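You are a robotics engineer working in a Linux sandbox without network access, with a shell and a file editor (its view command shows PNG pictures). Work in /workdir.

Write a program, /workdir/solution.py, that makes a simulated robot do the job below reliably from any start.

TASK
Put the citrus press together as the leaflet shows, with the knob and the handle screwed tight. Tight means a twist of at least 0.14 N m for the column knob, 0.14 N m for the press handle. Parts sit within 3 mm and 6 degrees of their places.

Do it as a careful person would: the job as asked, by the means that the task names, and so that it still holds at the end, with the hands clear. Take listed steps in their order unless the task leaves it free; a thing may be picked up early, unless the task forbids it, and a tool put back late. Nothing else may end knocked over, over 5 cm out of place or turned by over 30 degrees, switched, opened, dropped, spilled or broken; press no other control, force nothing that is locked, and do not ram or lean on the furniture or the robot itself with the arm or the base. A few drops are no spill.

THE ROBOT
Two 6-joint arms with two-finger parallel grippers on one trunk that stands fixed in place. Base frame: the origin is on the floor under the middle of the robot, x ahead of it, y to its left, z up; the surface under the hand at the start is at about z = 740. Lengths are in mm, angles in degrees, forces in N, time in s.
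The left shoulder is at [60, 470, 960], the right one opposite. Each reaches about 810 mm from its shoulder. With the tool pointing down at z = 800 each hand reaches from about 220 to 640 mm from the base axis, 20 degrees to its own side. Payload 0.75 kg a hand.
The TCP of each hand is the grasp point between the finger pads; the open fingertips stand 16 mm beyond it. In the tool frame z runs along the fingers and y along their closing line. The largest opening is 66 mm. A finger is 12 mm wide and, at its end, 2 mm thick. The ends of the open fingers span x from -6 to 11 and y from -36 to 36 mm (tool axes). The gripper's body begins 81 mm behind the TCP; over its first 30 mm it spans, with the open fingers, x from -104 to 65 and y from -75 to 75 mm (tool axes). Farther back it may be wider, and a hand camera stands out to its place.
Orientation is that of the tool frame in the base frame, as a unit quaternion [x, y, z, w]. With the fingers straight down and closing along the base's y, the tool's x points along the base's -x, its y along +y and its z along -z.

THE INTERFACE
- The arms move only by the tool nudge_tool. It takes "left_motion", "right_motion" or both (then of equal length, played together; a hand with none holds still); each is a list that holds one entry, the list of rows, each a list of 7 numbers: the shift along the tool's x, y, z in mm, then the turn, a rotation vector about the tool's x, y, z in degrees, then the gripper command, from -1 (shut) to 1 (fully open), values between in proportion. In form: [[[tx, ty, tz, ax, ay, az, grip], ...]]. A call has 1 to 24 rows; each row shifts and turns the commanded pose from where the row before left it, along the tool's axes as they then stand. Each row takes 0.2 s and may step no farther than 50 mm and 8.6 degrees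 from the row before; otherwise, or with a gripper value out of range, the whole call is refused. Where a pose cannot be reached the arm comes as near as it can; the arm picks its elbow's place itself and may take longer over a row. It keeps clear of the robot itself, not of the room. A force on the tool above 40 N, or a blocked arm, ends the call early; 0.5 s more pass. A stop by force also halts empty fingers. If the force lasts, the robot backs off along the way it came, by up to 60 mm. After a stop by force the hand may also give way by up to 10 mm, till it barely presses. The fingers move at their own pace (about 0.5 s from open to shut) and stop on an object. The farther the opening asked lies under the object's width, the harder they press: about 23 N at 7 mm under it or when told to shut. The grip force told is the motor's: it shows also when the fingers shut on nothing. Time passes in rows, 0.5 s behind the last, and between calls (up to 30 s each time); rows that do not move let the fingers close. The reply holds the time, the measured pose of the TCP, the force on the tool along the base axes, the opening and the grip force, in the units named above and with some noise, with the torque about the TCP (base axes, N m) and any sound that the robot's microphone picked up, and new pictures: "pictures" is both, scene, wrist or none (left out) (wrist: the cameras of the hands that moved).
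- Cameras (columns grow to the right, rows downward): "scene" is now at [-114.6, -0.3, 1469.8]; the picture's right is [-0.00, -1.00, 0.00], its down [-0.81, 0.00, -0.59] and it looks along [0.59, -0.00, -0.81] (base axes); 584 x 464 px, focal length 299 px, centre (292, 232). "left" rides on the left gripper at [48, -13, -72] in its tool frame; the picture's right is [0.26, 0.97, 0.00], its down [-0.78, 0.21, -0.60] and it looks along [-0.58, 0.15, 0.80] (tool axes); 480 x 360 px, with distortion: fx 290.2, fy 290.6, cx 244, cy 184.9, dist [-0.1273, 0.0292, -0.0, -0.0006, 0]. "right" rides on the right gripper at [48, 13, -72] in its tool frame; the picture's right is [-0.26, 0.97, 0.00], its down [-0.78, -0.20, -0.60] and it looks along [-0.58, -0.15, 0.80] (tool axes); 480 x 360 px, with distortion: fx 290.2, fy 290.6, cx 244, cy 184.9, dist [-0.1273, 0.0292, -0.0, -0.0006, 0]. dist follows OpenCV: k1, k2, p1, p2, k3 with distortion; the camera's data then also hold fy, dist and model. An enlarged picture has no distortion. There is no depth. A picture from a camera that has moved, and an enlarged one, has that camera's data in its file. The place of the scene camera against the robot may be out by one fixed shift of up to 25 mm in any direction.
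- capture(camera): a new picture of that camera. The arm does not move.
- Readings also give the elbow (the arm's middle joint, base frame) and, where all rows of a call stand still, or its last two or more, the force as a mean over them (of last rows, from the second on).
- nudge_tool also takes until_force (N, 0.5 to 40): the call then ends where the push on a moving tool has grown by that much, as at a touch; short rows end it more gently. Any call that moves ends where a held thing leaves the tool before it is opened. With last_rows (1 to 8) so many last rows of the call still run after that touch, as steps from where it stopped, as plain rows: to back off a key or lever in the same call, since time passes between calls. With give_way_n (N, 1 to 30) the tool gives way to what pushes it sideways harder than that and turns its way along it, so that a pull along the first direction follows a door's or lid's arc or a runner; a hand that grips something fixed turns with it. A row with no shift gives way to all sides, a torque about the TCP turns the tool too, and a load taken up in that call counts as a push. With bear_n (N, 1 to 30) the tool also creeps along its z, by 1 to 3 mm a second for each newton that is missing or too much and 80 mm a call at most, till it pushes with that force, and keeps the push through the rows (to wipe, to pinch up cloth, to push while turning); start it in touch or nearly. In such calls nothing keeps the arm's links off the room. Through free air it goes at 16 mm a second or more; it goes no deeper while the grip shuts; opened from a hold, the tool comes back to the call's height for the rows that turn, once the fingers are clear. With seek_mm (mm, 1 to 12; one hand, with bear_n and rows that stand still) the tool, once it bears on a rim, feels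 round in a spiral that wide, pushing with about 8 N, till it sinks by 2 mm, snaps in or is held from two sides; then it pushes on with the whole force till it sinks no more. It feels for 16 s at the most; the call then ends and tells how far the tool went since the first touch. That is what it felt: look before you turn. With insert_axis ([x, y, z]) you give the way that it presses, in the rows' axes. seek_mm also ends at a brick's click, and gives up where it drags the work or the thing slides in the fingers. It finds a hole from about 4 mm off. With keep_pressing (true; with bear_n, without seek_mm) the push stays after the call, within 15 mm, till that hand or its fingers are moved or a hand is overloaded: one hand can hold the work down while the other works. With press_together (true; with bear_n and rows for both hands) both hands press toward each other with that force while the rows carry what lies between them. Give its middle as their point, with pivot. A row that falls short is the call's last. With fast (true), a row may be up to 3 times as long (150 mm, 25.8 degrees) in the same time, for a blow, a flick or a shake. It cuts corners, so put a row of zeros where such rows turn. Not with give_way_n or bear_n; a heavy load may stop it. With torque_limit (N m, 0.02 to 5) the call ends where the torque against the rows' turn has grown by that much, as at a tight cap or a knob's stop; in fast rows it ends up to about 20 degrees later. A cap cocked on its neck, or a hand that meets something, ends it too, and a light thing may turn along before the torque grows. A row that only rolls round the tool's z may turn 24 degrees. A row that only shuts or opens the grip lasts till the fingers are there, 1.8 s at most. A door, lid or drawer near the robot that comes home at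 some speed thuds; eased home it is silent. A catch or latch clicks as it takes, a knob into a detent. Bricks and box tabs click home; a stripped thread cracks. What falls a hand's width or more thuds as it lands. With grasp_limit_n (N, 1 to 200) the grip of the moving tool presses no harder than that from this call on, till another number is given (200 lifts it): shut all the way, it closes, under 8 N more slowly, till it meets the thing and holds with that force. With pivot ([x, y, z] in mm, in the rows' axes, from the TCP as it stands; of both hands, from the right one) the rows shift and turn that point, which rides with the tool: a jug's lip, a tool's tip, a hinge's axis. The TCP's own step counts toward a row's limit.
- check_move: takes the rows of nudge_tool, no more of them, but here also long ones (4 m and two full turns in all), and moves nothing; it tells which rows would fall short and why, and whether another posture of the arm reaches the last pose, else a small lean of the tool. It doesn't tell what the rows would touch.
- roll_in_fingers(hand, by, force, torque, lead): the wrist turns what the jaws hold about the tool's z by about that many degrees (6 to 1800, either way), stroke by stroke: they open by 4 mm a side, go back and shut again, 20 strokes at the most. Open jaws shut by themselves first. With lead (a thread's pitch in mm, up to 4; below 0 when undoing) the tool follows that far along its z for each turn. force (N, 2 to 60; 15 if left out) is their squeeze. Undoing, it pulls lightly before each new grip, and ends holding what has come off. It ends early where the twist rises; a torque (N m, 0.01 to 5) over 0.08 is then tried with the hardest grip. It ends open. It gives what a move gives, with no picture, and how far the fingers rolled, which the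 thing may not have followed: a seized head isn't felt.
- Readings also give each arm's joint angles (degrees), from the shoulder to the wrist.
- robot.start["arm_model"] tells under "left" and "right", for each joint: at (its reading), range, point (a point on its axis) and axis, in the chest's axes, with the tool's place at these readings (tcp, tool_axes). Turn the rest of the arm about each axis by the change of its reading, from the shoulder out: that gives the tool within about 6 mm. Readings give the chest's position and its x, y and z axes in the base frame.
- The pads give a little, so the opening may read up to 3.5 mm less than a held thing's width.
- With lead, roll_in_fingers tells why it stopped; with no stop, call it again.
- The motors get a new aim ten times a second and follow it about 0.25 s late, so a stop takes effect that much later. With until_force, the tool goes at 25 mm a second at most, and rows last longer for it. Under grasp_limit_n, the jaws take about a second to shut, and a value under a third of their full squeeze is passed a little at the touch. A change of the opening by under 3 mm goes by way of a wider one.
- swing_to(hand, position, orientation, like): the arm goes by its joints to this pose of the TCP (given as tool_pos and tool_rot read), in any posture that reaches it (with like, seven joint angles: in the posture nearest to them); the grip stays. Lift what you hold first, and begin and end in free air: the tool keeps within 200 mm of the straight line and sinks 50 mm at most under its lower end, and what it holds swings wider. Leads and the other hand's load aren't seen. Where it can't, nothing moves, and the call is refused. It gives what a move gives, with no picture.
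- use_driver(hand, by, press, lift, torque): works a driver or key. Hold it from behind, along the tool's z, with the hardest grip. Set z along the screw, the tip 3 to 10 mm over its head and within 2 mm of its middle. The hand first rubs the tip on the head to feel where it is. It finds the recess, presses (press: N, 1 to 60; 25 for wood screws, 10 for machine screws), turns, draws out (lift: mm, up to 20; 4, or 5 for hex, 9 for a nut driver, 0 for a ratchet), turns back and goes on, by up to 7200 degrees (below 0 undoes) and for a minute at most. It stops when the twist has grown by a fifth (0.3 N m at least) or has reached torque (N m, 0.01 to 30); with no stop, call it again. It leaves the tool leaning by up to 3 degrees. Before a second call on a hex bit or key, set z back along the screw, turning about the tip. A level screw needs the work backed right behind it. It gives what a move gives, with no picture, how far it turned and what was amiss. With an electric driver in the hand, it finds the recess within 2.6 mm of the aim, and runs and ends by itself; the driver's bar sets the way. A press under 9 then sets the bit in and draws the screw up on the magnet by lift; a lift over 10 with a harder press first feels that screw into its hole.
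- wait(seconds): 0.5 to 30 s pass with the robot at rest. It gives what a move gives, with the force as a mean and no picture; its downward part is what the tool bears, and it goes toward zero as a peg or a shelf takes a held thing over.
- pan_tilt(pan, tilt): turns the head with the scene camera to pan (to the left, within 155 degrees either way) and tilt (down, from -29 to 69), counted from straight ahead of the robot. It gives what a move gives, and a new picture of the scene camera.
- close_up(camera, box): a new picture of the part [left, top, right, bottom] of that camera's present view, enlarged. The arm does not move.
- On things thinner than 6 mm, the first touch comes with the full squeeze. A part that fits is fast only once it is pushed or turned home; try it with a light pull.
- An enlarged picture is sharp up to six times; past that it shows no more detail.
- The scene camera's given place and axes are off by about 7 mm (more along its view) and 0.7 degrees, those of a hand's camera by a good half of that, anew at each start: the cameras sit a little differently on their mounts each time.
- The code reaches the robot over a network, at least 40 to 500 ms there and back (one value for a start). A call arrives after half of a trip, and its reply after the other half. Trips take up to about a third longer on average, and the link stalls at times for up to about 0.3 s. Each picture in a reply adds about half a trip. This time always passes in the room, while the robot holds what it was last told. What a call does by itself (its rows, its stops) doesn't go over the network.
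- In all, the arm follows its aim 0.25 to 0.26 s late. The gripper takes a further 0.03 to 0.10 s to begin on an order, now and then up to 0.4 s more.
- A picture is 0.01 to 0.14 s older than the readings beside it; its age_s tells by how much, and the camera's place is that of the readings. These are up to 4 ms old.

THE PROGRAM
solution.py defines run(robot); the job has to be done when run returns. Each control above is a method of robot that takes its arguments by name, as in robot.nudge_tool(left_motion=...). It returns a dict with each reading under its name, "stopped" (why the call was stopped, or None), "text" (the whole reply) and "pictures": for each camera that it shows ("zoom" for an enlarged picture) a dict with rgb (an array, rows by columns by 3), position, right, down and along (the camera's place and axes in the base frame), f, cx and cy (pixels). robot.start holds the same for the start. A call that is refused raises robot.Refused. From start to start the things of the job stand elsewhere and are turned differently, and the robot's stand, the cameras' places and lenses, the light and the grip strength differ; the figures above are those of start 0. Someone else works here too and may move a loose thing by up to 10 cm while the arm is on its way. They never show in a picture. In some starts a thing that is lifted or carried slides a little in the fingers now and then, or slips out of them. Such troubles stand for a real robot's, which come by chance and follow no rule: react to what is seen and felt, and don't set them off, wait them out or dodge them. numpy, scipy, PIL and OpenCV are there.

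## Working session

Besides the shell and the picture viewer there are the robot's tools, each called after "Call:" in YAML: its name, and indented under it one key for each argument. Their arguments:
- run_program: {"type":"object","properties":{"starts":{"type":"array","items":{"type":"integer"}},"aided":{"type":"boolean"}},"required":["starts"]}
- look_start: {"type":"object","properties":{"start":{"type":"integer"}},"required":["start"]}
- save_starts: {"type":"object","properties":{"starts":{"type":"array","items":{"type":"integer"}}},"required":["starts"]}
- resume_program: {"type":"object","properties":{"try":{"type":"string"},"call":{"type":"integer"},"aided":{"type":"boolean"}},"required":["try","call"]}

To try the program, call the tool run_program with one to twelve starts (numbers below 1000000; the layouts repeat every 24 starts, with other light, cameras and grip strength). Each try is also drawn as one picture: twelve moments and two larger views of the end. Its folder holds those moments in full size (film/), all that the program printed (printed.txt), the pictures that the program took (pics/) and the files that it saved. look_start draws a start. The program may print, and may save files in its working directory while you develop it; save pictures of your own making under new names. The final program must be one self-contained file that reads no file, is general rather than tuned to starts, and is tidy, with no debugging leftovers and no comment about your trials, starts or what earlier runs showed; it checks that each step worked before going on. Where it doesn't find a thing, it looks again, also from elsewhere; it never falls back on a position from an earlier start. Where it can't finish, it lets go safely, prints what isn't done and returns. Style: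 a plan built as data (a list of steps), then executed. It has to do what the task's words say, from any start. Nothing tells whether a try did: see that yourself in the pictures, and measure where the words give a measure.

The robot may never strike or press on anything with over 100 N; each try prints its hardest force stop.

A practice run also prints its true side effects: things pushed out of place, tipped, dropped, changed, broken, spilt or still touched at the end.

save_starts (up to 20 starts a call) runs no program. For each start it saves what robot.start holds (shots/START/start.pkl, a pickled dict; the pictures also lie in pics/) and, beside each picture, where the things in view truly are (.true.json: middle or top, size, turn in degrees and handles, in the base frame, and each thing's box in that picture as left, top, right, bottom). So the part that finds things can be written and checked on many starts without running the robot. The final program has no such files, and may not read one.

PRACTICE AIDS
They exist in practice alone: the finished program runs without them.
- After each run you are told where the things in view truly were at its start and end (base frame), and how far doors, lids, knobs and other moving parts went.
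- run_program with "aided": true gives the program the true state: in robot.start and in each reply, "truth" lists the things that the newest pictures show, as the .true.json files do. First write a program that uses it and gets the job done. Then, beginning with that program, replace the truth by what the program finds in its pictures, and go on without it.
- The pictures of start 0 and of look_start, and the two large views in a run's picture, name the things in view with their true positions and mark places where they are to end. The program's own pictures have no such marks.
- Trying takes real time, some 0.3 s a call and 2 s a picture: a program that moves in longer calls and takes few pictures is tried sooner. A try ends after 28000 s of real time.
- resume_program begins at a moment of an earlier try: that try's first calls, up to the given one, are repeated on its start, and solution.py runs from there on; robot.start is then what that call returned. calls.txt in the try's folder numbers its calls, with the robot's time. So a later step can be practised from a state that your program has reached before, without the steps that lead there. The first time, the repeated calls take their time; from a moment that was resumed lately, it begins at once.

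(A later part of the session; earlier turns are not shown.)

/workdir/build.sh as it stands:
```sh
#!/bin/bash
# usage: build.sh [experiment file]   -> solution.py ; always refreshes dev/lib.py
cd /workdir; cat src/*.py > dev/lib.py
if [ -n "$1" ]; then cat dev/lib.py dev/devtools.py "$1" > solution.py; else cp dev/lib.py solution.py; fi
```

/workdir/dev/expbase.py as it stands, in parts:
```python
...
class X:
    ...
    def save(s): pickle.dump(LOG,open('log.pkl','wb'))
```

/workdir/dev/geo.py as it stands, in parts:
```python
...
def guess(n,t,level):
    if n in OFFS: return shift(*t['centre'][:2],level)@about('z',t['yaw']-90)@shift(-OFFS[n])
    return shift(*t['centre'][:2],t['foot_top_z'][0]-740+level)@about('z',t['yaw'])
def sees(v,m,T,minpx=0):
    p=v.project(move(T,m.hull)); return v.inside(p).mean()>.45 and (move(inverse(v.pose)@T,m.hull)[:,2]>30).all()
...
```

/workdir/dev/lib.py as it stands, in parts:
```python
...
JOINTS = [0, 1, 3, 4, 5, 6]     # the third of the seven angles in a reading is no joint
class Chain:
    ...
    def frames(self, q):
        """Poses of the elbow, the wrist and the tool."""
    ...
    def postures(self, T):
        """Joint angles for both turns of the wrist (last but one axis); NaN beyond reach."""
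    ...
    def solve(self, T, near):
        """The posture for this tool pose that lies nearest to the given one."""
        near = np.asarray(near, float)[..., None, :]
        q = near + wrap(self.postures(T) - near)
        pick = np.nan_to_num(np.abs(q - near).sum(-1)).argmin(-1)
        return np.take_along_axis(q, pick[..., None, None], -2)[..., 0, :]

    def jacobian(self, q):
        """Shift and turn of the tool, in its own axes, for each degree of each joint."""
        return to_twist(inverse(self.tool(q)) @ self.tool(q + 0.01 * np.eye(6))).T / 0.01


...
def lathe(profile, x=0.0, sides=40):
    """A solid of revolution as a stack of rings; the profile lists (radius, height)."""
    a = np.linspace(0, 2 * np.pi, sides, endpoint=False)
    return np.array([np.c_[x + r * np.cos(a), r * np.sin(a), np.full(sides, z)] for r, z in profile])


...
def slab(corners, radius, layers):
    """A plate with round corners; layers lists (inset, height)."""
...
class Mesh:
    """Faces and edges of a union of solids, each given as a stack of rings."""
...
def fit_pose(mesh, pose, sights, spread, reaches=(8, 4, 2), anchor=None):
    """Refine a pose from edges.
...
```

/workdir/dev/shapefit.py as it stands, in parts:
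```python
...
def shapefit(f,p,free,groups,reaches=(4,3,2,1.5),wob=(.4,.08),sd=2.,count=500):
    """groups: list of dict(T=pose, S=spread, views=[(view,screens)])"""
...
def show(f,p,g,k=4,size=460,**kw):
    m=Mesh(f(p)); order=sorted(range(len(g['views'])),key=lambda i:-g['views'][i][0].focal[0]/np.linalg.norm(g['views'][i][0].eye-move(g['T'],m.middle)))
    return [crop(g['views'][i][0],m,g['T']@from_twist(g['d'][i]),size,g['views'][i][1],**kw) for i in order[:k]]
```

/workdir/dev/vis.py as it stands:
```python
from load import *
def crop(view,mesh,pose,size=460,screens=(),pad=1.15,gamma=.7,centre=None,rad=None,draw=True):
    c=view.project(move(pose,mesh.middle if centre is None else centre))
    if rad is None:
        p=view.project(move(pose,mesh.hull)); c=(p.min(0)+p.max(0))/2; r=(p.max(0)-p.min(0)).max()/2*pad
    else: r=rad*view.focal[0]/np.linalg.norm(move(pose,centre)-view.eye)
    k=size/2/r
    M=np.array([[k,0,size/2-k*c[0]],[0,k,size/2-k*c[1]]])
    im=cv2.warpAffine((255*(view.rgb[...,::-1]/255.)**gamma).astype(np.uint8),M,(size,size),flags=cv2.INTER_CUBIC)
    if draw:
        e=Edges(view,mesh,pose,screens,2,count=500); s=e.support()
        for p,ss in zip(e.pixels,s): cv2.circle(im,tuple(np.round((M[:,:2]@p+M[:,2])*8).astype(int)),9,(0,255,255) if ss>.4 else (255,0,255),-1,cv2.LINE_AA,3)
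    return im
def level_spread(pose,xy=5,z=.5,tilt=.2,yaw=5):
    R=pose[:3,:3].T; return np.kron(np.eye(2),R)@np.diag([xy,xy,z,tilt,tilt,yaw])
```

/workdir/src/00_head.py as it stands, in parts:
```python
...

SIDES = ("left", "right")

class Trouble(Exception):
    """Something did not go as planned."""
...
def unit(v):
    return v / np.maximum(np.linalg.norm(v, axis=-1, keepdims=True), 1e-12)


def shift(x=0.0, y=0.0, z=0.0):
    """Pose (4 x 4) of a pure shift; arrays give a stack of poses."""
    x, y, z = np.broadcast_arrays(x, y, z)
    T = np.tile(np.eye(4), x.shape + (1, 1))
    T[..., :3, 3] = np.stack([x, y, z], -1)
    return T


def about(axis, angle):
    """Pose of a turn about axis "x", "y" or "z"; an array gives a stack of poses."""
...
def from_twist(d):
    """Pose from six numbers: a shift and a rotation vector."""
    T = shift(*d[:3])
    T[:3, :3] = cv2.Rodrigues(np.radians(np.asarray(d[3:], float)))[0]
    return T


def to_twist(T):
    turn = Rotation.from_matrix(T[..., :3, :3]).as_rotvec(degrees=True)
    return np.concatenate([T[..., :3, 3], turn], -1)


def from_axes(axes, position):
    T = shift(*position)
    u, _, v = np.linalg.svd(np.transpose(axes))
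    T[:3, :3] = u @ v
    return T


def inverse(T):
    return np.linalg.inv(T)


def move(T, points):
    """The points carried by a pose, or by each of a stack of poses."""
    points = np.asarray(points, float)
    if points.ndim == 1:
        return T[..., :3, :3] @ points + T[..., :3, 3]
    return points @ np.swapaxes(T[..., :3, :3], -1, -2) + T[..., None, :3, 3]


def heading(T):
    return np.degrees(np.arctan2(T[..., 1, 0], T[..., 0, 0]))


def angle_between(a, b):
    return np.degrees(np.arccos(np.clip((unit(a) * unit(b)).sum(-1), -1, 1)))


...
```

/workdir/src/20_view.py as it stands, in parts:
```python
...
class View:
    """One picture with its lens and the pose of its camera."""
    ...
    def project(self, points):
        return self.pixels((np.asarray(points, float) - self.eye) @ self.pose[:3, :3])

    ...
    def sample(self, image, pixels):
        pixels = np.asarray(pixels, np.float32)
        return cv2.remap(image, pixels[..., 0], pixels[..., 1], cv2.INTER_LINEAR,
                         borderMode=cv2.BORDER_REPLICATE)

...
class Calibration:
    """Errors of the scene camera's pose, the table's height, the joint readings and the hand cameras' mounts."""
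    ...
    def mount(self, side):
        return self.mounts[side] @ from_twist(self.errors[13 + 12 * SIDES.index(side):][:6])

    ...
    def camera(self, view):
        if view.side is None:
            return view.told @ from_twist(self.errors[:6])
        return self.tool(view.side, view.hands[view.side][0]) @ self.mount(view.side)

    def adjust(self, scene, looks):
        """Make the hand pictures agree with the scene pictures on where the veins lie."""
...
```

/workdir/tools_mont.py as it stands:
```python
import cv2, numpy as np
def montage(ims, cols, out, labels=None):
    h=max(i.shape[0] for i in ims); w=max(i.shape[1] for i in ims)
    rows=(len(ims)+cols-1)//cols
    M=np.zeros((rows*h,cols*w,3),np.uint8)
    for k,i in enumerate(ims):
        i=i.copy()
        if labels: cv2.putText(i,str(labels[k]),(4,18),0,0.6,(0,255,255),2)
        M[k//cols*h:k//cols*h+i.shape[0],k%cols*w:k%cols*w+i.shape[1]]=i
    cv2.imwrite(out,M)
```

View /workdir/tmp/a.png

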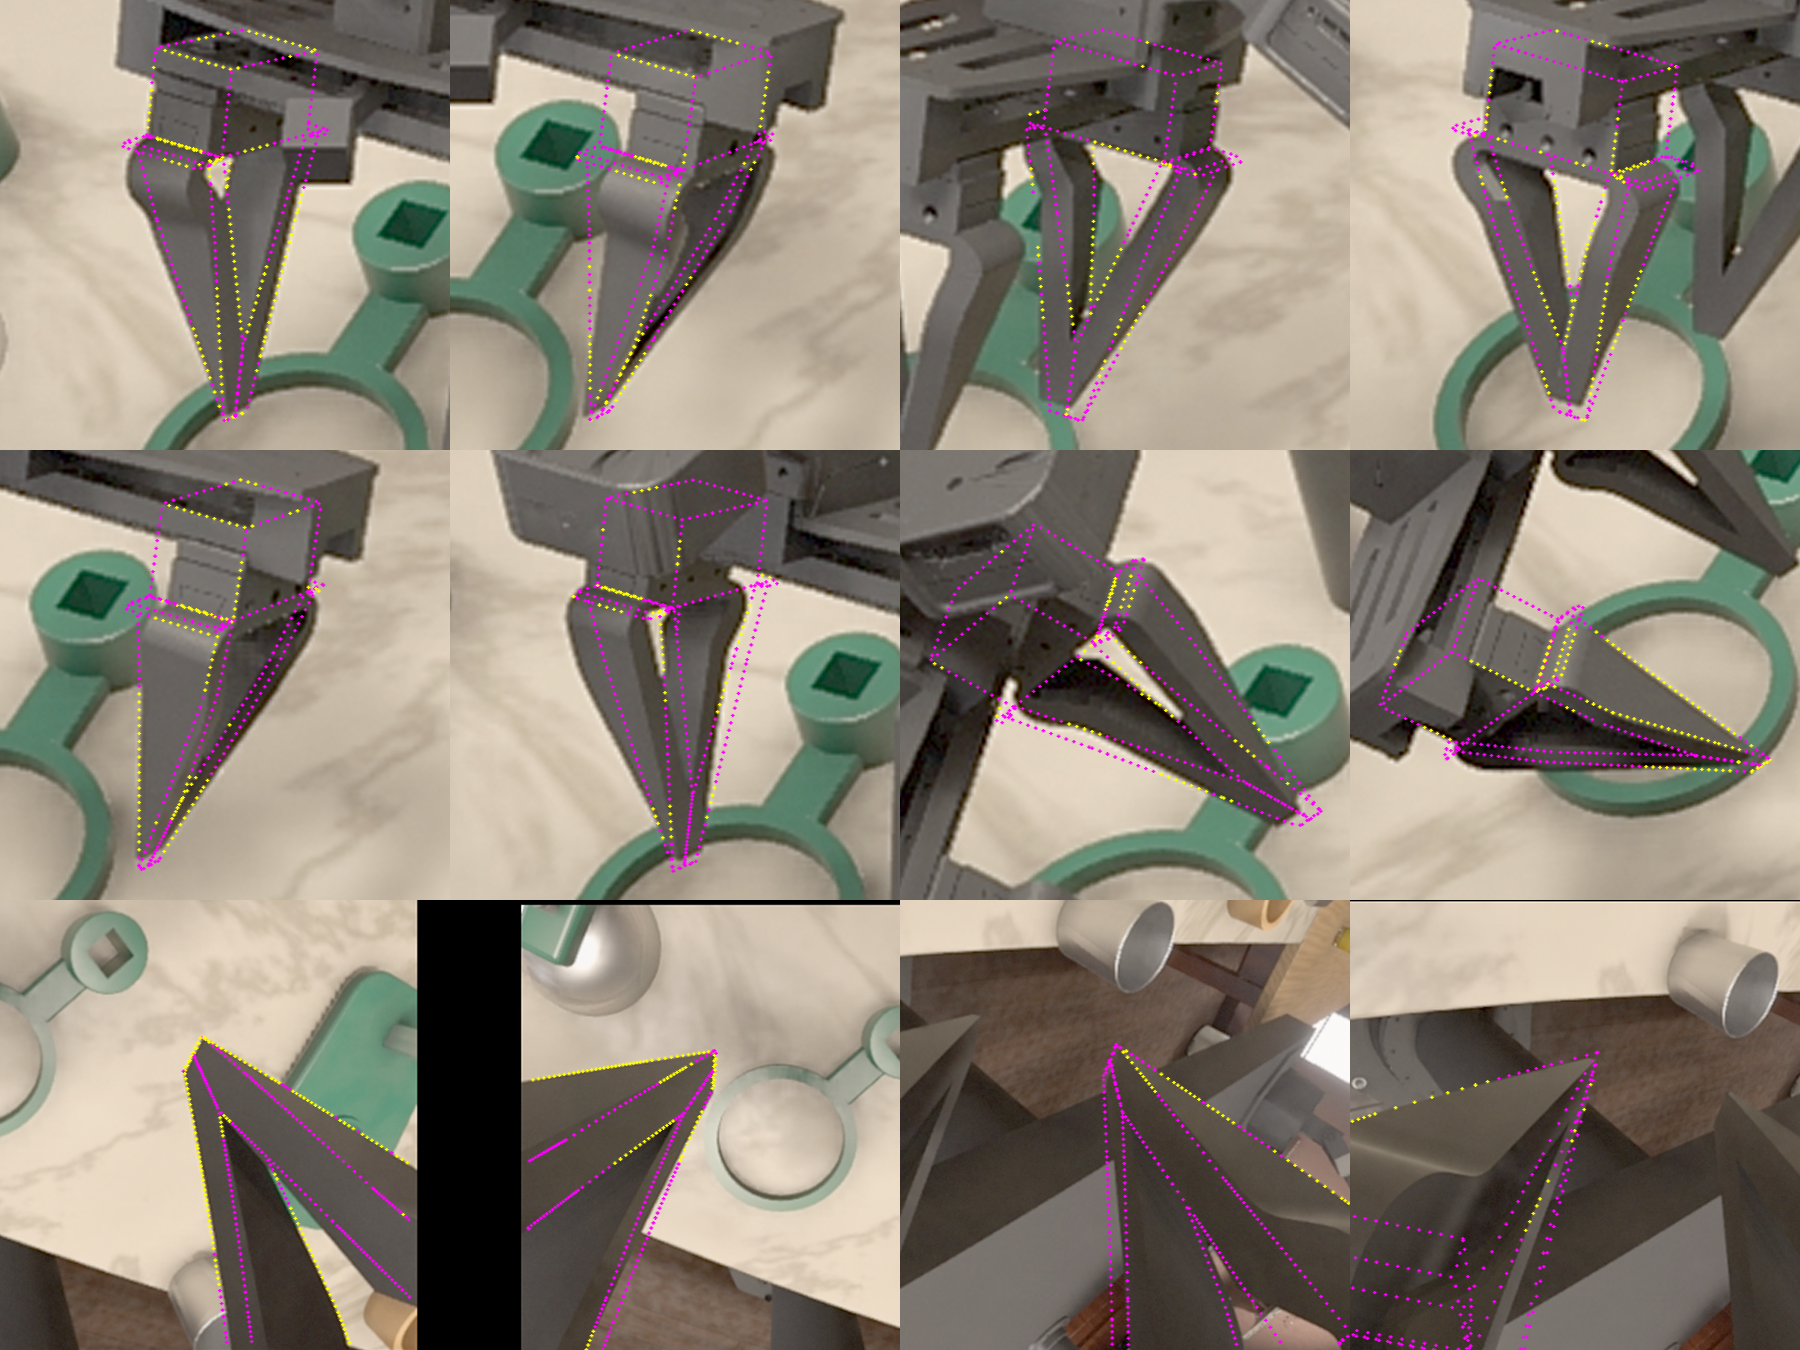

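```bash
cd /workdir && cat > src/50_rig.py <<'E'
# ---------------------------------------------------------------- the robot

OPEN = 66.0
PARK = np.array([-25.0, -28, 110, 0, 97, -5])       # out of the scene camera's view of the table


class Arm:
    """One arm, led joint by joint so that the sag and the friction of its soft joints cancel."""

    SAG = np.array([0, 0.16, 0.085, 0.8, 0.36, 2.0])        # degrees for each N m of weight
    PLAY = np.array([0.23, 0.61, 0.46, 0.18, 0.26, 0.29])   # degrees that friction holds back
    PLAY_GAIN = np.array([0, 0.065, 0, 0, 0, 0])            # more of that for each N m

    def __init__(self, rig, side):
        self.rig, self.side, self.chain = rig, side, rig.calibration.chains[side]
        self.read(rig.robot.start)
        self.aim = self.reading.copy()
        self.opening = OPEN
        self.learnt = np.zeros((2, 6))      # further lag when a joint turns forward, and back

    def read(self, reply):
        told = shift(*reply[f"{self.side}_tool_pos"])
        told[:3, :3] = Rotation.from_quat(reply[f"{self.side}_tool_rot"]).as_matrix()
        self.reading = np.array(reply[f"{self.side}_joint angles"])[JOINTS]
        self.refine(told)
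        self.gap = reply[f"{self.side}_finger_gap"]

    def refine(self, told):
        """Sharpen the joint readings with a reading of the tool's pose."""
        J = self.chain.jacobian(self.reading)
        miss = to_twist(inverse(self.chain.tool(self.reading)) @ told)
        self.reading = self.reading + np.linalg.solve(J.T @ J + np.eye(6), J.T @ miss)

    @property
    def offsets(self):
        return self.rig.calibration.offsets(self.side)

    @property
    def joints(self):
        return self.reading + self.offsets

    @property
    def pose(self):
        return self.chain.tool(self.joints)

    def lag(self, q, way):
        """By how much the joints stay off their aim; way is 1, -1 or, at rest, 0 for each."""
        elbow, wrist, tool = self.chain.frames(q + np.eye(7, 6) * 0.01)
        energy = 9.81e-3 * (0.81 * elbow[:, 2, 3] + 0.58 * wrist[:, 2, 3] + 0.85 * move(tool, [-19, 0, -91])[:, 2])
        weight = (energy[:6] - energy[6]) / np.radians(0.01)
        learnt = ((1 + way) * self.learnt[0] + (1 - way) * self.learnt[1]) / 2
        return learnt - self.SAG * weight - way * (self.PLAY + self.PLAY_GAIN * np.abs(weight))

    def aim_for(self, q, way):
        return q - self.offsets - self.lag(q, way)

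    def swing(self, q):
        """Go through free air, joint by joint."""
        aim = self.aim_for(q, np.clip(q - self.joints, -1, 1))
        goal = self.chain.tool(aim)
        self.send("swing_to", aim, hand=self.side, position=goal[:3, 3].tolist(), like=np.insert(aim, 2, 0).tolist(),
                  orientation=Rotation.from_matrix(goal[:3, :3]).as_quat().tolist())

    def send(self, control, aim, **arguments):
        reply = self.rig.call(control, **arguments)
        self.aim = self.aim_for(self.joints, np.zeros(6)) if reply["stopped"] else aim
        if reply["stopped"]:
            raise Trouble(f"the {self.side} arm stopped: {reply['stopped']}")

    def play(self, aims, **options):
        """Send one row for each aim."""
        for first in range(0, len(aims), 24):
            batch = aims[first:first + 24]
            poses = self.chain.tool([self.aim, *batch])
            rows = [[*step, 2 * self.opening / OPEN - 1] for step in to_twist(inverse(poses[:-1]) @ poses[1:]).tolist()]
            self.send("nudge_tool", batch[-1], **{f"{self.side}_motion": [rows]}, **options)

    def follow(self, path, learn=True):
        """Go along a path of joint angles, one for each row, and come to rest without strain."""
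        start = self.joints
        ways = [np.zeros(6)]
        for step in np.diff([start, *path], axis=0):
            ways.append(np.clip(ways[-1] + step / 0.03, -1, 1))
        self.play([self.aim_for(start, 0.8 * ways[1]), *map(self.aim_for, path, ways[1:]),
                   *[self.aim_for(path[-1], ways[-1])] * 2, self.aim_for(path[-1], ways[0])])
        if learn:
            miss = np.clip(self.joints - path[-1], -0.5, 0.5)
            self.learnt += 0.8 * miss * [ways[-1] > 0.9, ways[-1] < -0.9]

    def line(self, goal, stride=10.0):
        """Joint angles along the straight way to a tool pose, about stride mm apart."""
        twist = to_twist(inverse(self.pose) @ goal)
        count = int(max(np.linalg.norm(twist[:3]) / stride, np.linalg.norm(twist[3:]) / 5)) + 1
        path = [self.joints]
        for part in np.linspace(0, 1, count + 1)[1:]:
            path.append(self.chain.solve(self.pose @ from_twist(part * twist), path[-1]))
        if not np.isfinite(path).all():
            raise Trouble(f"the {self.side} arm cannot reach")
        return path[1:]

    def reach(self, goal, stride=10.0, within=0.6):
        """Go straight to a tool pose in free air and settle there."""
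        for _ in range(4):
            self.follow(self.line(goal, stride))
            miss = to_twist(inverse(goal) @ self.pose)
            if np.linalg.norm(miss[:3]) < within and np.linalg.norm(miss[3:]) < within:
                break

    def fingers(self, opening, force=200):
        self.opening = float(np.clip(opening, 0, OPEN))
        self.play([self.aim], grasp_limit_n=force)


class Rig:
    """The two arms and the three cameras."""

    def __init__(self, robot):
        self.robot = robot
        self.calibration = Calibration(robot.start, TABLE)
        self.arms = {side: Arm(self, side) for side in SIDES}
        self.lenses = {camera: View(picture) for camera, picture in robot.start["pictures"].items()}

    def call(self, control, **arguments):
        try:
            reply = getattr(self.robot, control)(**arguments)
        except self.robot.Refused as refusal:
            raise Trouble(f"{control} was refused: {refusal}") from None
        if "left_tool_pos" in reply:
            for arm in self.arms.values():
                arm.read(reply)
        return reply

    def placed(self, view, camera):
        """The view with the arms' state noted and its camera's true pose."""
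        view.side = camera if camera in SIDES else None
        view.hands = {side: (arm.reading, arm.gap) for side, arm in self.arms.items()}
        view.pose = self.calibration.camera(view)
        return view

    def look(self, camera, point=None, span=None):
        """A new picture: the whole view, or one about span mm high round a point."""
        if point is None:
            picture = self.call("capture", camera=camera)["pictures"][camera]
        else:
            lens = self.placed(self.lenses[camera], camera)
            half = span * lens.focal[1] / np.linalg.norm(point - lens.eye) / lens.size[1] / 2
            half = np.clip(half, 1 / 12, 1 / 2) * lens.size
            middle = np.clip(lens.project(point), half, lens.size - half)
            picture = self.call("close_up", camera=camera, box=[*middle - half, *middle + half])["pictures"]["zoom"]
        view = View(picture)
        if camera in SIDES:
            self.arms[camera].refine(view.told @ inverse(self.calibration.mounts[camera]))
        return self.placed(view, camera)

    def aim_head(self):
        self.lenses["scene"] = View(self.call("pan_tilt", pan=0, tilt=49)["pictures"]["scene"])

    def survey(self):
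        return [self.look("scene", np.array([465, y, TABLE]), 480) for y in (440, 55, -330)]
E
sed -i 's/^SIDES = ("left", "right")/SIDES = ("left", "right")\nTABLE = 740.0/' src/00_head.py
cat > dev/devtools.py <<'E'


# ======== dev tools
import pickle, time, traceback
np.set_printoptions(precision=2,suppress=True,linewidth=170)
LOG=[]; NOTES=[]
class Rec:
    def __init__(s,robot):
        s._r=robot; s.start=robot.start; s.Refused=robot.Refused; LOG.append(('start',{},robot.start))
    def __getattr__(s,name):
        def f(**k):
            r=getattr(s._r,name)(**k); LOG.append((name,k,r))
            if r.get('stopped') or 'sound' in r: print(len(LOG)-1,name,r.get('stopped'),r.get('sound'))
            return r
        return f
def now(): return [r['t'] for _,_,r in LOG if 't' in r][-1]
def truth():
    t={}
    for _,_,r in LOG:
        for x in r.get('truth',[]): t[x['name']]=x
    return t
def tool(p,yaw,tilt=0,roll=0): return shift(*p)@about('z',yaw)@about('y',180-tilt)@about('z',roll)
def posture(arm,T):
    qs=[q for q in arm.chain.postures(T) if np.isfinite(q).all() and (q>arm.chain.limits[:,0]+3).all() and (q<arm.chain.limits[:,1]-3).all()]
    return min(qs,key=lambda q:abs(q[3])+.2*abs(q[5]))
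CALQ=np.array([[30,11,106,-14,46,-122],[40,24,89,-28,80,-111],[6,19,110,55,69,-83],[26,12,104,1,54,56],[55,0,132,-55,62,40],[-5,-24,138,58,48,60]],float)
def setup(robot,errors=None):
    rig=Rig(Rec(robot))
    if errors is None:
        for a in rig.arms.values(): a.swing(PARK)
        rig.aim_head(); scene=rig.survey(); looks=[]
        for h,a in rig.arms.items():
            for q in CALQ: a.swing(q); looks.append(rig.look(h))
            a.swing(PARK)
        print(rig.calibration.adjust(scene,looks),rig.calibration.errors.round(3).tolist())
    else:
        rig.calibration.errors=np.array(errors)
        for a in rig.arms.values(): a.swing(PARK)
        rig.aim_head()
    return rig
def guarded(f):
    def run(robot):
        try: f(robot)
        except Exception: print(traceback.format_exc()[-900:])
        pickle.dump(LOG,open('log.pkl','wb')); pickle.dump(NOTES,open('notes.pkl','wb'))
    return run
E
cat > dev/exp4.py <<'E'
@guarded
def run(robot):
    rig=setup(robot); L=rig.arms['left']; R=rig.arms['right']; tr=truth()
    eye=rig.placed(rig.lenses['scene'],'scene').eye
    p=np.array([340,130,880.]); ray=unit(p-eye); z=unit(np.cross(ray,[0,0,1.])); 
    for roll in (0,90,180,-90,45,-45):
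        T=from_axes([ray,np.cross(z,ray),z],p)@about('z',roll)
        try: L.swing(posture(L,T))
        except Exception as e: print(roll,e); continue
        rig.look('scene',move(L.pose,[0,0,-90]),290); rig.look('scene',move(L.pose,[0,0,-30]),120)
    b=tr['press base']; B=shift(*b['centre'][:2],740)@about('z',b['yaw']-90)@shift(-61); top=move(B,[0,0,255])
    L.swing(posture(L,tool((400,200,1050),-40,60)))
    rig.look('scene',top,100); rig.look('scene',move(B,[70,0,10]),170)
    def peek(arm,point,yaw,tilt,dist,spans,roll=0):
        T=tool((0,0,0),yaw,tilt,roll); cam=rig.calibration.mount(arm.side); T[:3,3]=point-move(T@cam,[0,-.3*dist,dist])
        q=posture(arm,T); print('peek',T[:3,3],q); arm.swing(q)
        for s in spans: rig.look(arm.side,np.array(point),s)
    peek(L,top,-40,50,170,(50,)); peek(L,top,-15,65,170,(50,))
    L.swing(posture(L,tool((400,200,1050),-40,60)))
    peek(L,move(B,[70,0,14]),-40,25,220,(170,70),180)
    L.swing(posture(L,tool((400,260,1000),-40,0)))
    s=tr['spacer sleeve']['centre']; peek(L,np.array([s[0],s[1],830]),-30,30,150,(45,),180)
    s=tr['coil spring']['centre']; L.swing(posture(L,tool((560,230,1000),-30,40))); peek(L,np.array([s[0],s[1],780]),-30,70,220,(100,),180)
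    # servo test
    T=tool((500,200,1000),-35,60); L.swing(posture(L,T))
    def err(T): return np.r_[L.pose[:3,3]-T[:3,3],angle_between(L.pose[:3,2],T[:3,2])]
    print('swing',err(T),now())
    for d in [(0,0,0),(0,0,0),(0,0,-30),(0,0,-30),(0,0,-60),(2,0,0),(-1,0,0),(0,1,0),(0,0,1),(0,0,-1),(.5,.5,0),(0,0,100),(20,0,0),(-20,0,0)]:
        T=shift(*d)@T; L.follow(L.line(T)); print(d,err(T),now())
    rig.call('wait',seconds=10); print('creep',err(T),L.learnt)
    # base
    hd=heading(B)+180-90
    G=tool(move(B,[0,0,70]),hd+0,50); print('base heading',heading(B))
    for yaw in (hd,hd+90):
        G=tool(move(B,[0,0,80]),yaw,65)
        try: q=posture(L,G); print('grasp',yaw,q); break
        except Exception: print('no',yaw)
    P=G@shift(z=-50); L.swing(posture(L,shift(z=100)@P)); L.reach(P,20); rig.look('left'); L.reach(G); L.fingers(0); print('gap',L.gap); rig.look('scene',move(B,[50,0,60]),300)
    G=L.pose
    for dz in (5,10,20,30,45):
        T=shift(z=dz)@G; L.follow(L.line(T),learn=False); print('lift',dz,err(T),L.gap)
    rig.look('scene',move(B,[50,0,60]),300)
    L.follow(L.line(G),learn=False)
    for d in (10,20,40,70,100):
        T=shift(-d*.7,d*.7)@G; L.follow(L.line(T),learn=False); print('drag',d,err(T),L.gap)
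    rig.look('scene',move(B,[50,0,60]),300)
    L.follow([L.joints],learn=False); L.fingers(66); L.reach(L.pose@shift(z=-60)); rig.look('scene',move(B,[50,0,60]),300)
E
./build.sh dev/exp4.py
```

```text
(no output)
```

Call:
run_program:
  starts: [0]
  aided: true

```text
start 0: the program ran to its end; ended at 187 s after 100 calls; force stops 0; side effects: cp base is still touched; picture: runs/007_start0/film.png
truly, at the start (base frame, mm): press base middle [500.0, 18.0, 874.0], turned -81.0 degrees; juice cup middle [322.0, 28.0, 768.0], turned 64.0 degrees; spacer sleeve middle [571.0, 224.0, 785.0], turned -171.0 degrees; ring bracket middle [440.0, 262.0, 754.0], turned -110.0 degrees; juice funnel middle [410.0, -329.0, 764.0], turned -159.0 degrees; strainer cone middle [548.0, -146.0, 761.0], turned 117.0 degrees; coil spring middle [663.0, 152.0, 777.0], turned -63.0 degrees; press head middle [498.0, 421.0, 768.0], turned -90.0 degrees; column knob middle [449.0, -144.0, 754.0], turned -97.0 degrees; press handle middle [559.0, -395.0, 789.0], turned -16.0 degrees; drying ring middle [381.0, -229.0, 760.0], turned 90.0 degrees; peg board middle [548.0, -295.0, 751.0], turned -90.0 degrees
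truly, at the end (base frame, mm): press base middle [497.0, 23.0, 874.0], turned -78.0 degrees; juice cup middle [322.0, 28.0, 768.0], turned 64.0 degrees; spacer sleeve middle [571.0, 224.0, 785.0], turned -171.0 degrees; ring bracket middle [440.0, 262.0, 754.0], turned -110.0 degrees; juice funnel middle [410.0, -329.0, 764.0], turned -159.0 degrees; strainer cone middle [548.0, -146.0, 761.0], turned 117.0 degrees; coil spring middle [663.0, 152.0, 777.0], turned -63.0 degrees; press head middle [498.0, 421.0, 768.0], turned -90.0 degrees; column knob middle [449.0, -144.0, 754.0], turned -97.0 degrees; press handle middle [559.0, -395.0, 789.0], turned -16.0 degrees; leaflet middle [721.0, -220.0, 873.0], turned -90.0 degrees; drying ring middle [381.0, -229.0, 760.0], turned 90.0 degrees; peg board middle [548.0, -295.0, 751.0], turned -90.0 degrees; yellow bitters bottle middle [323.0, -860.0, 807.0], turned 6.0 degrees
517, -1.636, -0.293, -0.208, 0.626, -0.028, -0.78, -3.323, 2.018, -2.53, 3.793, -0.043, -0.041, 0.045, -0.808, -0.042, 0.29, 3.113, -0.819, -1.265, -0.08, -3.402, 4.485, -0.359, -0.372, -0.312]
peek [ 493.43   77.12 1050.89] [42.97 15.41 84.99 -4.59 29.72  5.89]
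peek [ 467.5    47.24 1027.49] [ 58.24  20.77  90.24 -75.73  39.84  93.35]
peek [468.45  48.08 900.43] [  46.92   34.28   73.78   -3.98   47.18 -171.01]
peek [540.72 245.11 901.05] [ 23.93  21.91  96.38   5.73  31.98 169.88]
peek [555.08 225.34 856.96] [ 24.4   32.2  116.71 171.64  39.12   4.58]
swing [-0.17 -1.45 -0.76  0.08] 115.7
(0, 0, 0) [ 1.09  0.36 -0.36  0.12] 117.8
(0, 0, 0) [ 0.13 -0.54 -0.05  0.13] 119.9
(0, 0, -30) [-0.71 -0.81 -1.58  0.28] 122.1
(0, 0, -30) [ 0.15  0.57 -0.22  0.17] 124.3
(0, 0, -60) [-1.3  -0.36 -0.26  0.11] 127.1
(2, 0, 0) [-0.1   0.72 -0.07  0.09] 128.9
(-1, 0, 0) [-0.23 -0.08  0.45  0.36] 130.7
(0, 1, 0) [1.48 0.24 1.43 0.28] 132.6
(0, 0, 1) [ 0.07 -0.89  0.03  0.12] 134.3
(0, 0, -1) [0.7  0.13 0.03 0.2 ] 136.2
(0.5, 0.5, 0) [-1.24 -1.51 -0.47  0.38] 138.0
(0, 0, 100) [0.63 0.89 1.33 0.12] 142.0
(20, 0, 0) [-0.36  1.4  -0.17  0.4 ] 144.0
(-20, 0, 0) [ 0.56  0.24 -1.03  0.04] 146.0
creep [ 0.28  0.45 -0.51  0.1 ] [[ 0.08 -0.08  0.   -0.05  0.12  0.45]
 [-0.27  0.24 -0.06 -0.45 -0.23  0.02]]
base heading -171.0
grasp -81.0 [  29.19   58.69   63.69   85.44   45.61 -111.74]
gap 17.9
lift 5 [-0.63  1.31 -4.99  0.37] 17.9
lift 10 [-0.63  1.51 -9.97  0.6 ] 17.9
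lift 20 [ -1.34   4.41 -19.71   1.51] 17.9
lift 30 [ -2.15   5.99 -29.59   2.14] 18.2
lift 45 [ -2.46   7.38 -44.31   3.07] 18.1
^^^^^^
  File "solution.py", line 674, in follow
    self.play([self.aim_for(start, 0.8 * ways[1]), *map(self.aim_for, path, ways[1:]),
    ~~~~~~~~~^^^^^^^^^^^^^^^^^^^^^^^^^^^^^^^^^^^^^^^^^^^^^^^^^^^^^^^^^^^^^^^^^^^^^^^^^
               *[self.aim_for(path[-1], ways[-1])] * 2, self.aim_for(path[-1], ways[0])])
               ^^^^^^^^^^^^^^^^^^^^^^^^^^^^^^^^^^^^^^^^^^^^^^^^^^^^^^^^^^^^^^^^^^^^^^^^^^
  File "solution.py", line 666, in play
    self.send("nudge_tool", batch[-1], **{f"{self.side}_motion": [rows]}, **options)
    ~~~~~~~~~^^^^^^^^^^^^^^^^^^^^^^^^^^^^^^^^^^^^^^^^^^^^^^^^^^^^^^^^^^^^^^^^^^^^^^^
  File "solution.py", line 655, in send
    reply = self.rig.call(control, **arguments)
  File "solution.py", line 717, in call
    raise Trouble(f"{control} was refused: {refusal}") from None
<run_path>.Trouble: nudge_tool was refused: row 1 steps farther than a row can; nothing moved
```

```bash
cd /workdir/dev; cat > load.py <<'E'
import pickle,sys,time,os,glob
sys.path.insert(0,'/workdir/dev'); sys.path.insert(0,'/workdir')
from lib import *
from tools_mont import montage
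np.set_printoptions(precision=2,suppress=True,linewidth=170)
class Fake:
    def __init__(s,start): s.start=start
def getlog(run): return pickle.load(open(glob.glob(f'/workdir/runs/{run}*/log.pkl')[0],'rb'))
def load(run,calibrate=True):
    LOG=getlog(run); run=os.path.basename(glob.glob(f'/workdir/runs/{run}*')[0])
    rig=Rig(Fake(LOG[0][2])); cal=rig.calibration
    scene=[];looks=[];truth={}
    for i,(n,k,r) in enumerate(LOG):
        if 'left_tool_pos' in r:
            for a in rig.arms.values(): a.read(r)
        for t in r.get('truth',[]): truth.setdefault(t['name'],t)
        if n=='start': continue
        for cam,p in r.get('pictures',{}).items():
            v=View(p); v.index=i; v.kind=cam
            if cam=='zoom': cam=k['camera']
            if cam!='scene': rig.arms[cam].refine(v.told@inverse(cal.mounts[cam])); looks.append(v)
            elif v.kind=='zoom': scene.append(v)
            rig.placed(v,cam)
    f=f'/workdir/runs/{run}/cal.npy'
    if calibrate and os.path.exists(f): cal.errors=np.load(f)
    elif calibrate:
        t=time.time(); g=cal.adjust(scene[:3],looks[:50] if run.startswith('004') else looks[:12]); np.save(f,cal.errors); print(run,g,round(time.time()-t,1),'s')
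    for v in scene+looks: v.pose=cal.camera(v)
    return cal,scene,looks,truth
def trace(run,side):
    """per call: commanded joints per row and reading after"""
    LOG=getlog(run); rig=Rig(Fake(LOG[0][2])); a=rig.arms[side]; aim=a.reading; out=[]
    for i,(n,k,r) in enumerate(LOG):
        aims=None
        if n=='swing_to' and k['hand']==side: aim=np.array(k['like'])[JOINTS]; aims=[aim]
        if n=='nudge_tool' and side+'_motion' in k:
            aims=[]
            for row in k[side+'_motion'][0]: aim=a.chain.solve(a.chain.tool(aim)@from_twist(row[:6]),aim); aims.append(aim)
        if 'left_tool_pos' in r: a.read(r); out.append((i,n,r['t'],aims,aim,a.reading,r))
    return out
def gam(v,g=.7): return (255*(v.rgb[...,::-1]/255.)**g).astype(np.uint8)
E
cat > t2.py <<'E'
from vis import *
cal,scene,looks,truth=load('007')
montage([gam(v,.6) for v in scene[3:15]],4,'/workdir/tmp/a.png')
montage([gam(v,.8) for v in scene[15:]]+[cv2.resize(gam(v,.8),(584,438)) for v in looks[12:]],4,'/workdir/tmp/b.png')
tr=trace('007','left'); prev=None
for i,n,t,aims,aim,q,r in tr:
    if 115<t<160 and aims is not None and len(aims)>2: print(i,'dq',q-prev,'drive',aims[-2]-prev,'lag',q-aims[-2])
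    prev=q
E
python t2.py
```

```text
007_start0 {'left': 5, 'right': 6} 8.0 s
69 dq [-0.36 -0.01 -0.03 -0.56 -0.31  0.33] drive [-0.41 -2.22  0.12 -2.6  -0.38  2.53] lag [ 0.05  2.21 -0.15  2.03  0.08 -2.2 ]
70 dq [ 0.27 -0.1   0.08  0.89  0.32 -0.81] drive [ 0.41 -2.34  0.21 -2.43  0.44  2.6 ] lag [-0.14  2.25 -0.13  3.33 -0.13 -3.41]
71 dq [ -0.01   3.31   2.44  41.97  -3.32 -42.43] drive [ -0.17   3.16   2.58  43.12  -3.63 -43.48] lag [ 0.16  0.15 -0.13 -1.15  0.31  1.06]
72 dq [ -0.19   3.58   1.8   14.58  -4.8  -14.42] drive [ -0.22   3.46   2.01  16.13  -5.32 -16.26] lag [ 0.03  0.12 -0.21 -1.55  0.51  1.84]
73 dq [  0.22   8.77   2.27  10.32 -10.81 -11.28] drive [  0.27   8.67   2.28  11.23 -11.06 -11.97] lag [-0.06  0.1  -0.01 -0.91  0.25  0.69]
74 dq [-0.31  0.22 -0.53 -0.4   0.37  0.69] drive [-0.33  0.15 -1.39 -1.5   0.3   1.84] lag [ 0.01  0.07  0.86  1.1   0.06 -1.15]
75 dq [ 0.05 -0.05  0.25 -0.35 -0.54  0.07] drive [ 0.2  -2.43  0.15  1.   -0.34 -0.88] lag [-0.15  2.38  0.1  -1.35 -0.2   0.95]
76 dq [-0.1  -0.11 -0.23  0.54  0.5   0.03] drive [-0.09 -2.43 -0.88  1.39  0.36  0.3 ] lag [-0.02  2.33  0.64 -0.85  0.14 -0.27]
77 dq [ 0.09 -0.06  0.04 -0.72  0.2   0.18] drive [ 0.18 -2.45  0.11 -1.57 -0.03  1.2 ] lag [-0.08  2.39 -0.07  0.84  0.23 -1.02]
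78 dq [-0.02  0.15  0.02  0.83 -0.1  -0.47] drive [-0.05  0.03  0.19  1.25 -0.17 -1.12] lag [ 0.03  0.11 -0.17 -0.41  0.07  0.66]
79 dq [-0.03 -0.    0.08 -1.47 -0.08  1.03] drive [-0.17 -1.9   0.23 -1.67 -0.2   1.48] lag [ 0.14  1.9  -0.15  0.2   0.12 -0.44]
80 dq [ -0.29 -13.8   -4.65 -35.55  16.5   36.34] drive [ -0.23 -15.94  -5.35 -34.84  16.43  35.88] lag [-0.05  2.14  0.71 -0.71  0.07  0.45]
81 dq [ -1.41   2.77  -3.87 -16.28   0.06  15.73] drive [ -1.37   2.84  -4.66 -14.24  -0.29  13.75] lag [-0.04 -0.08  0.79 -2.04  0.35  1.98]
82 dq [  1.51  -2.47   3.9   17.79  -0.12 -17.31] drive [  1.67  -4.81   3.99  18.01  -0.34 -17.53] lag [-0.17  2.33 -0.1  -0.22  0.22  0.22]
```

View /workdir/tmp/b.png

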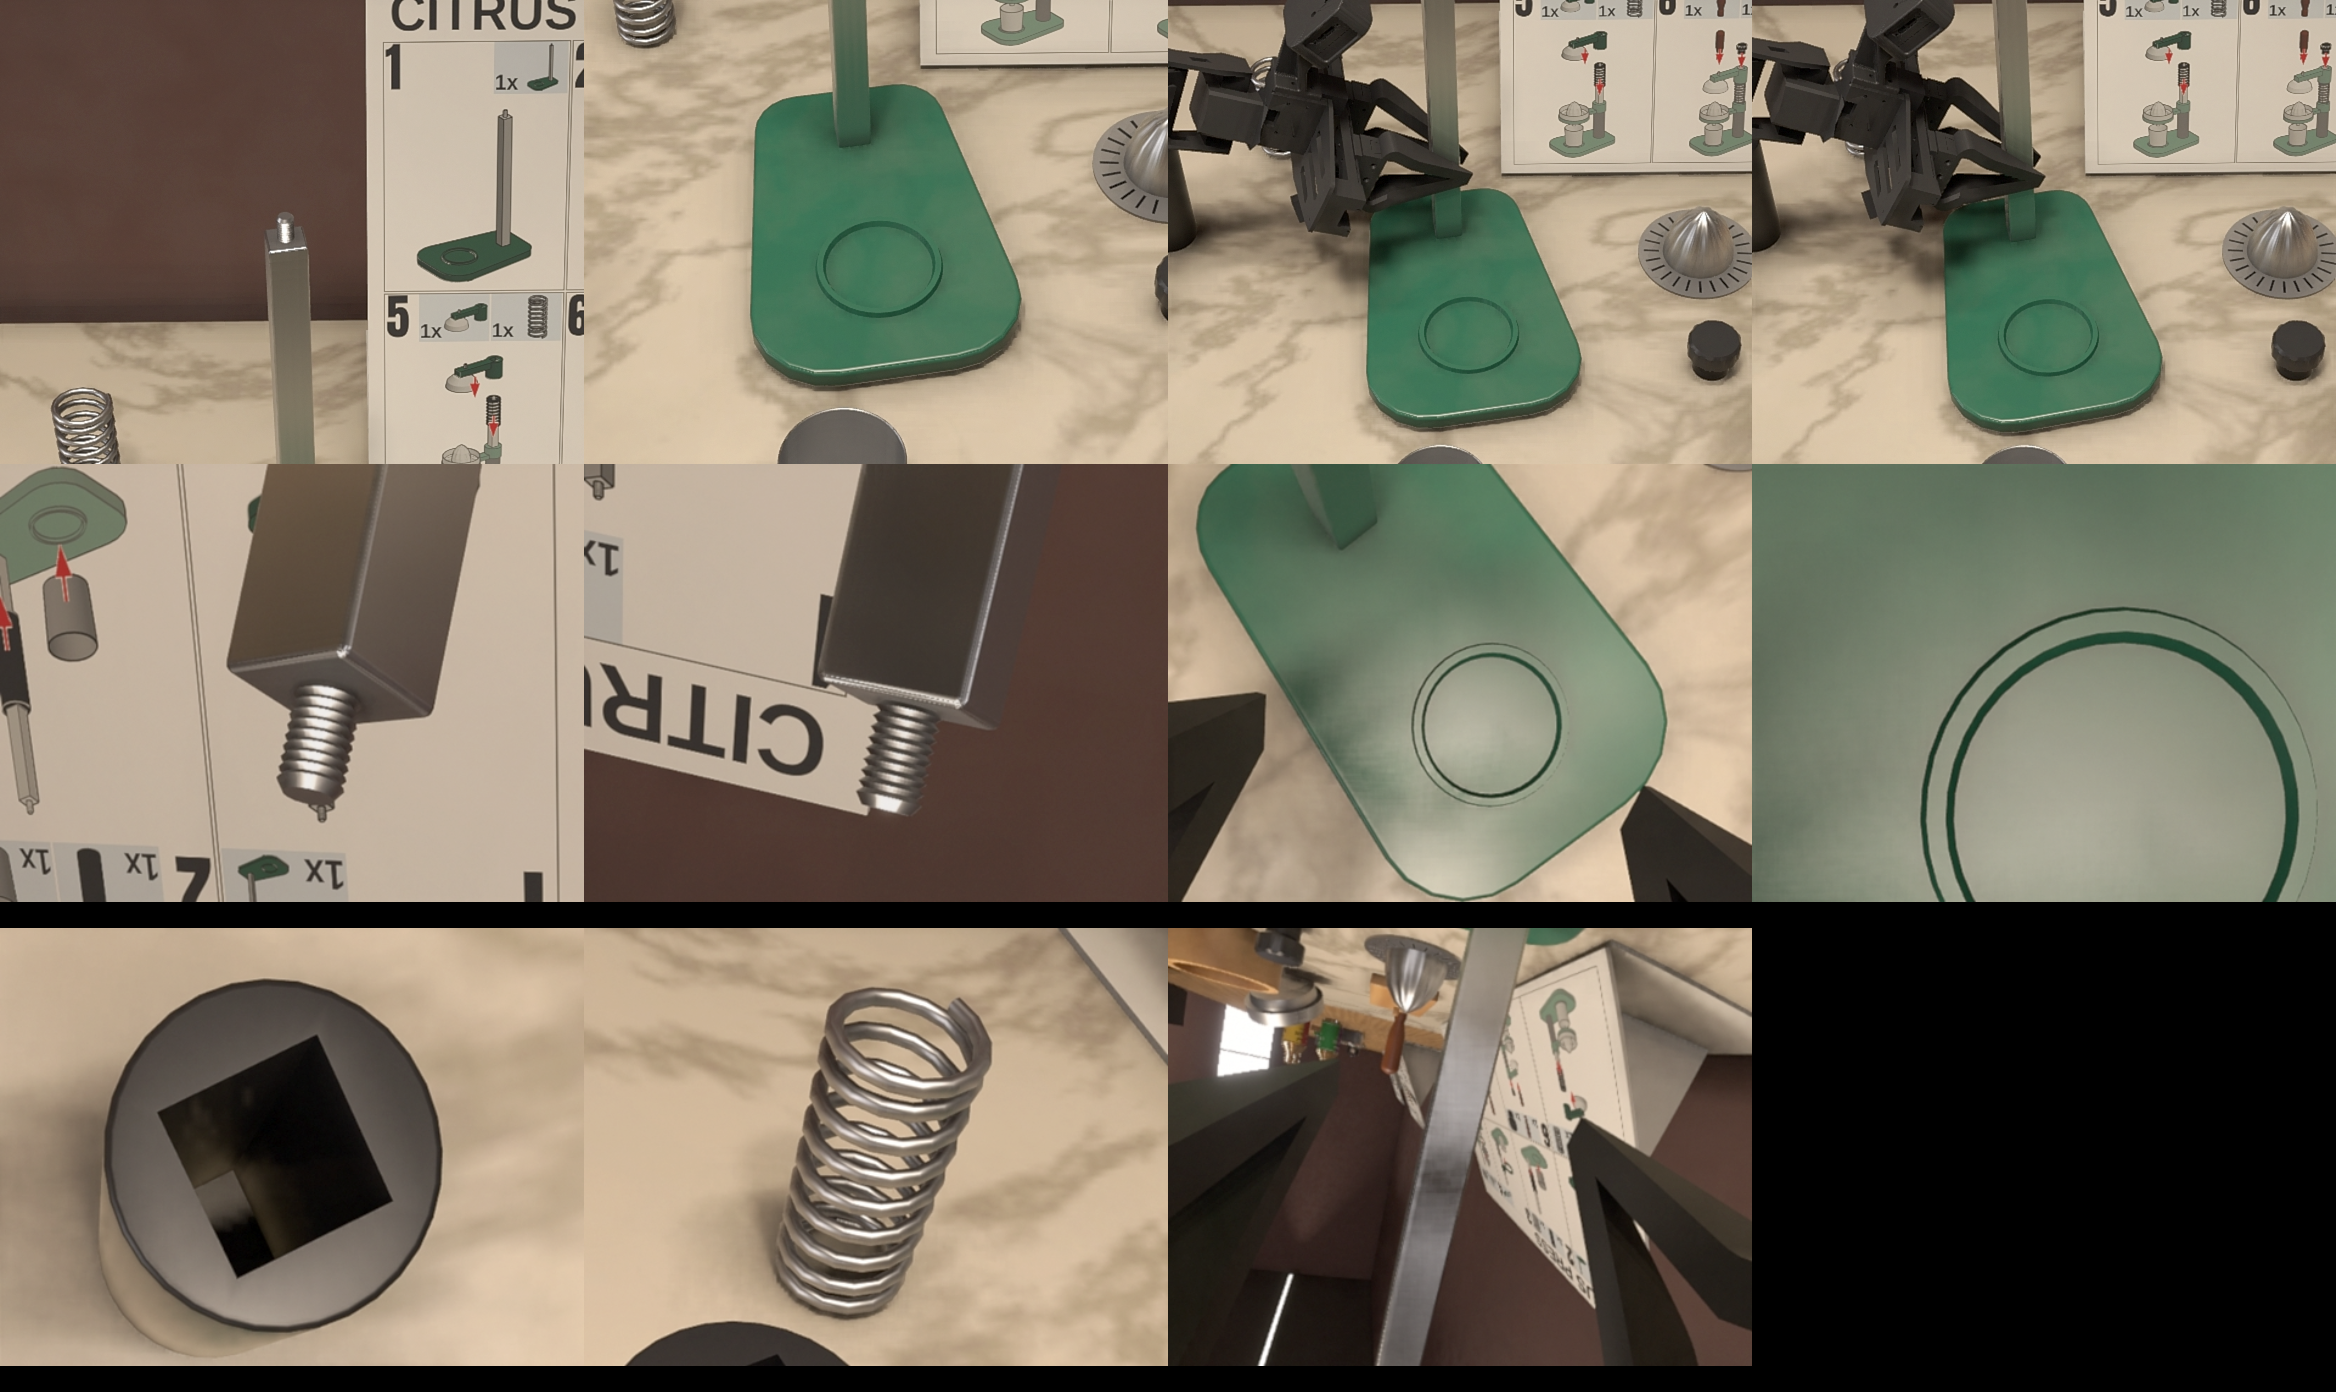

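```bash
cd /workdir/dev; cat > t2.py <<'E'
from vis import *
cal,scene,looks,truth=load('007')
ims=[]
def ortho(v,T,ax,rng,k,off=0,grid=10):
    # resample on the tool plane spanned by axis ax and z
    u=np.arange(rng[0],rng[1],1/k); z=np.arange(rng[2],rng[3],1/k); U,Z=np.meshgrid(u,z)
    P=np.zeros(U.shape+(3,)); P[...,ax]=U; P[...,2]=Z; P[...,1-ax]=off
    im=v.sample(gam(v,.55),v.project(P@T[:3,:3].T+T[:3,3])).copy()
    for a in np.arange(-200,201,grid):
        if rng[0]<a<rng[1]: c=int((a-rng[0])*k); im[:,c]=im[:,c]*.6+np.array([0,0,100]); cv2.putText(im,str(a),(c-10,10),0,.33,(255,0,0))
    for a in np.arange(-300,201,grid):
        if rng[2]<a<rng[3]: c=int((a-rng[2])*k); im[c]=im[c]*.6+np.array([0,0,100]); cv2.putText(im,str(a),(0,c),0,.33,(255,0,0))
    return im
V=scene[3:15]
for v in V[::2]:
    T=cal.tool('left',v.hands['left'][0]); print(unit(move(inverse(T),v.eye)),move(inverse(T),v.eye))
T=lambda v:cal.tool('left',v.hands['left'][0])
a=[ortho(V[0],T(V[0]),1,(-110,110,-230,30),3,grid=20),ortho(V[2],T(V[2]),0,(-120,100,-230,30),3,grid=20),ortho(V[6],T(V[6]),0,(-120,100,-230,30),3,grid=20)]
b=[ortho(V[1],T(V[1]),1,(-10,72.5,-78,20),8,off=-3),ortho(V[3],T(V[3]),0,(-41,41.5,-78,20),8,off=33),ortho(V[7],T(V[7]),0,(-41,41.5,-78,20),8,off=-33)]
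cv2.imwrite('/workdir/tmp/a.png',np.vstack([np.hstack(a),np.hstack(b)]))
from geo2 import *
s=truth['spacer sleeve']; p,f=G['spacer sleeve']; m=Mesh(f(p)); T=guess('spacer sleeve',s,cal.level)
vs=[v for v in scene[:3]+looks[:12] if sees(v,m,T)]+[looks[16]]
T2,_=fit_pose(m,T,[(v,np.eye(4),[]) for v in vs],level_spread(T),(8,5,3))
T2,_=fit_pose(m,T2,[(looks[16],np.eye(4),[])],level_spread(T,1,.1,.1,3),(30,15,8,4))
shapefit(f,p,['w','r'],[dict(T=T2,S=level_spread(T,.3,.1,.1,2),views=[(looks[16],[])])],reaches=(8,5,3))
p=dict(col=9,top=255,tip=268,stud=3.8); f=lambda p:[slab([(-p['col']+.8,-p['col']+.8),(p['col']-.8,-p['col']+.8),(p['col']-.8,p['col']-.8),(-p['col']+.8,p['col']-.8)],.8,[(0,16),(0,p['top']-.8),(.25,p['top']-.25),(.8,p['top'])]),lathe([(0,p['top']),(p['stud'],p['top']),(p['stud'],p['tip']-1.5),(2.6,p['tip']),(0,p['tip'])])]
T=guess('press base',truth['press base'],cal.level); m=Mesh(f(p)); vs=[scene[15],looks[12],looks[13]]
T2,_=fit_pose(m,T,[(v,np.eye(4),[]) for v in vs],level_spread(T,3,3),(30,15,8,5)); print(to_twist(inverse(T)@T2))
g=dict(T=T2,S=level_spread(T,3,.01),views=[(v,[]) for v in vs]); p=shapefit(f,p,list(p),[g],reaches=(12,8,5,3),wob=(.6,.05)); print(g['d'])
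montage(show(f,p,g,3,600,centre=np.array([0,0,252.]),rad=24),3,'/workdir/tmp/b.png')
E
python t2.py
```

```text
[-1.    0.01 -0.  ] [-759.03    4.44   -1.17]
[-0.  1. -0.] [ -3.42 760.45  -3.05]
[ 1. -0. -0.] [759.8   -3.46  -0.28]
[ 0. -1. -0.] [   0.38 -759.94   -0.46]
[-0.71  0.7   0.  ] [-539.25  534.75    1.09]
[-0.71 -0.71  0.  ] [-536.57 -537.7     0.05]
  w=18.70(0.04) r=17.98(0.03)
[-1.73 -3.87  1.03 -0.07 -0.04 -1.89]
  col=8.71(0.03) top=255.71(0.25) tip=267.67(0.23) stud=3.79(0.04)
[array([ 0.51,  0.21, -0.67, -0.  ,  0.01,  0.  ]), array([-0.36, -0.57,  0.33,  0.02, -0.01,  0.  ]), array([-0.14,  0.36,  0.34, -0.01, -0.  , -0.  ])]
```

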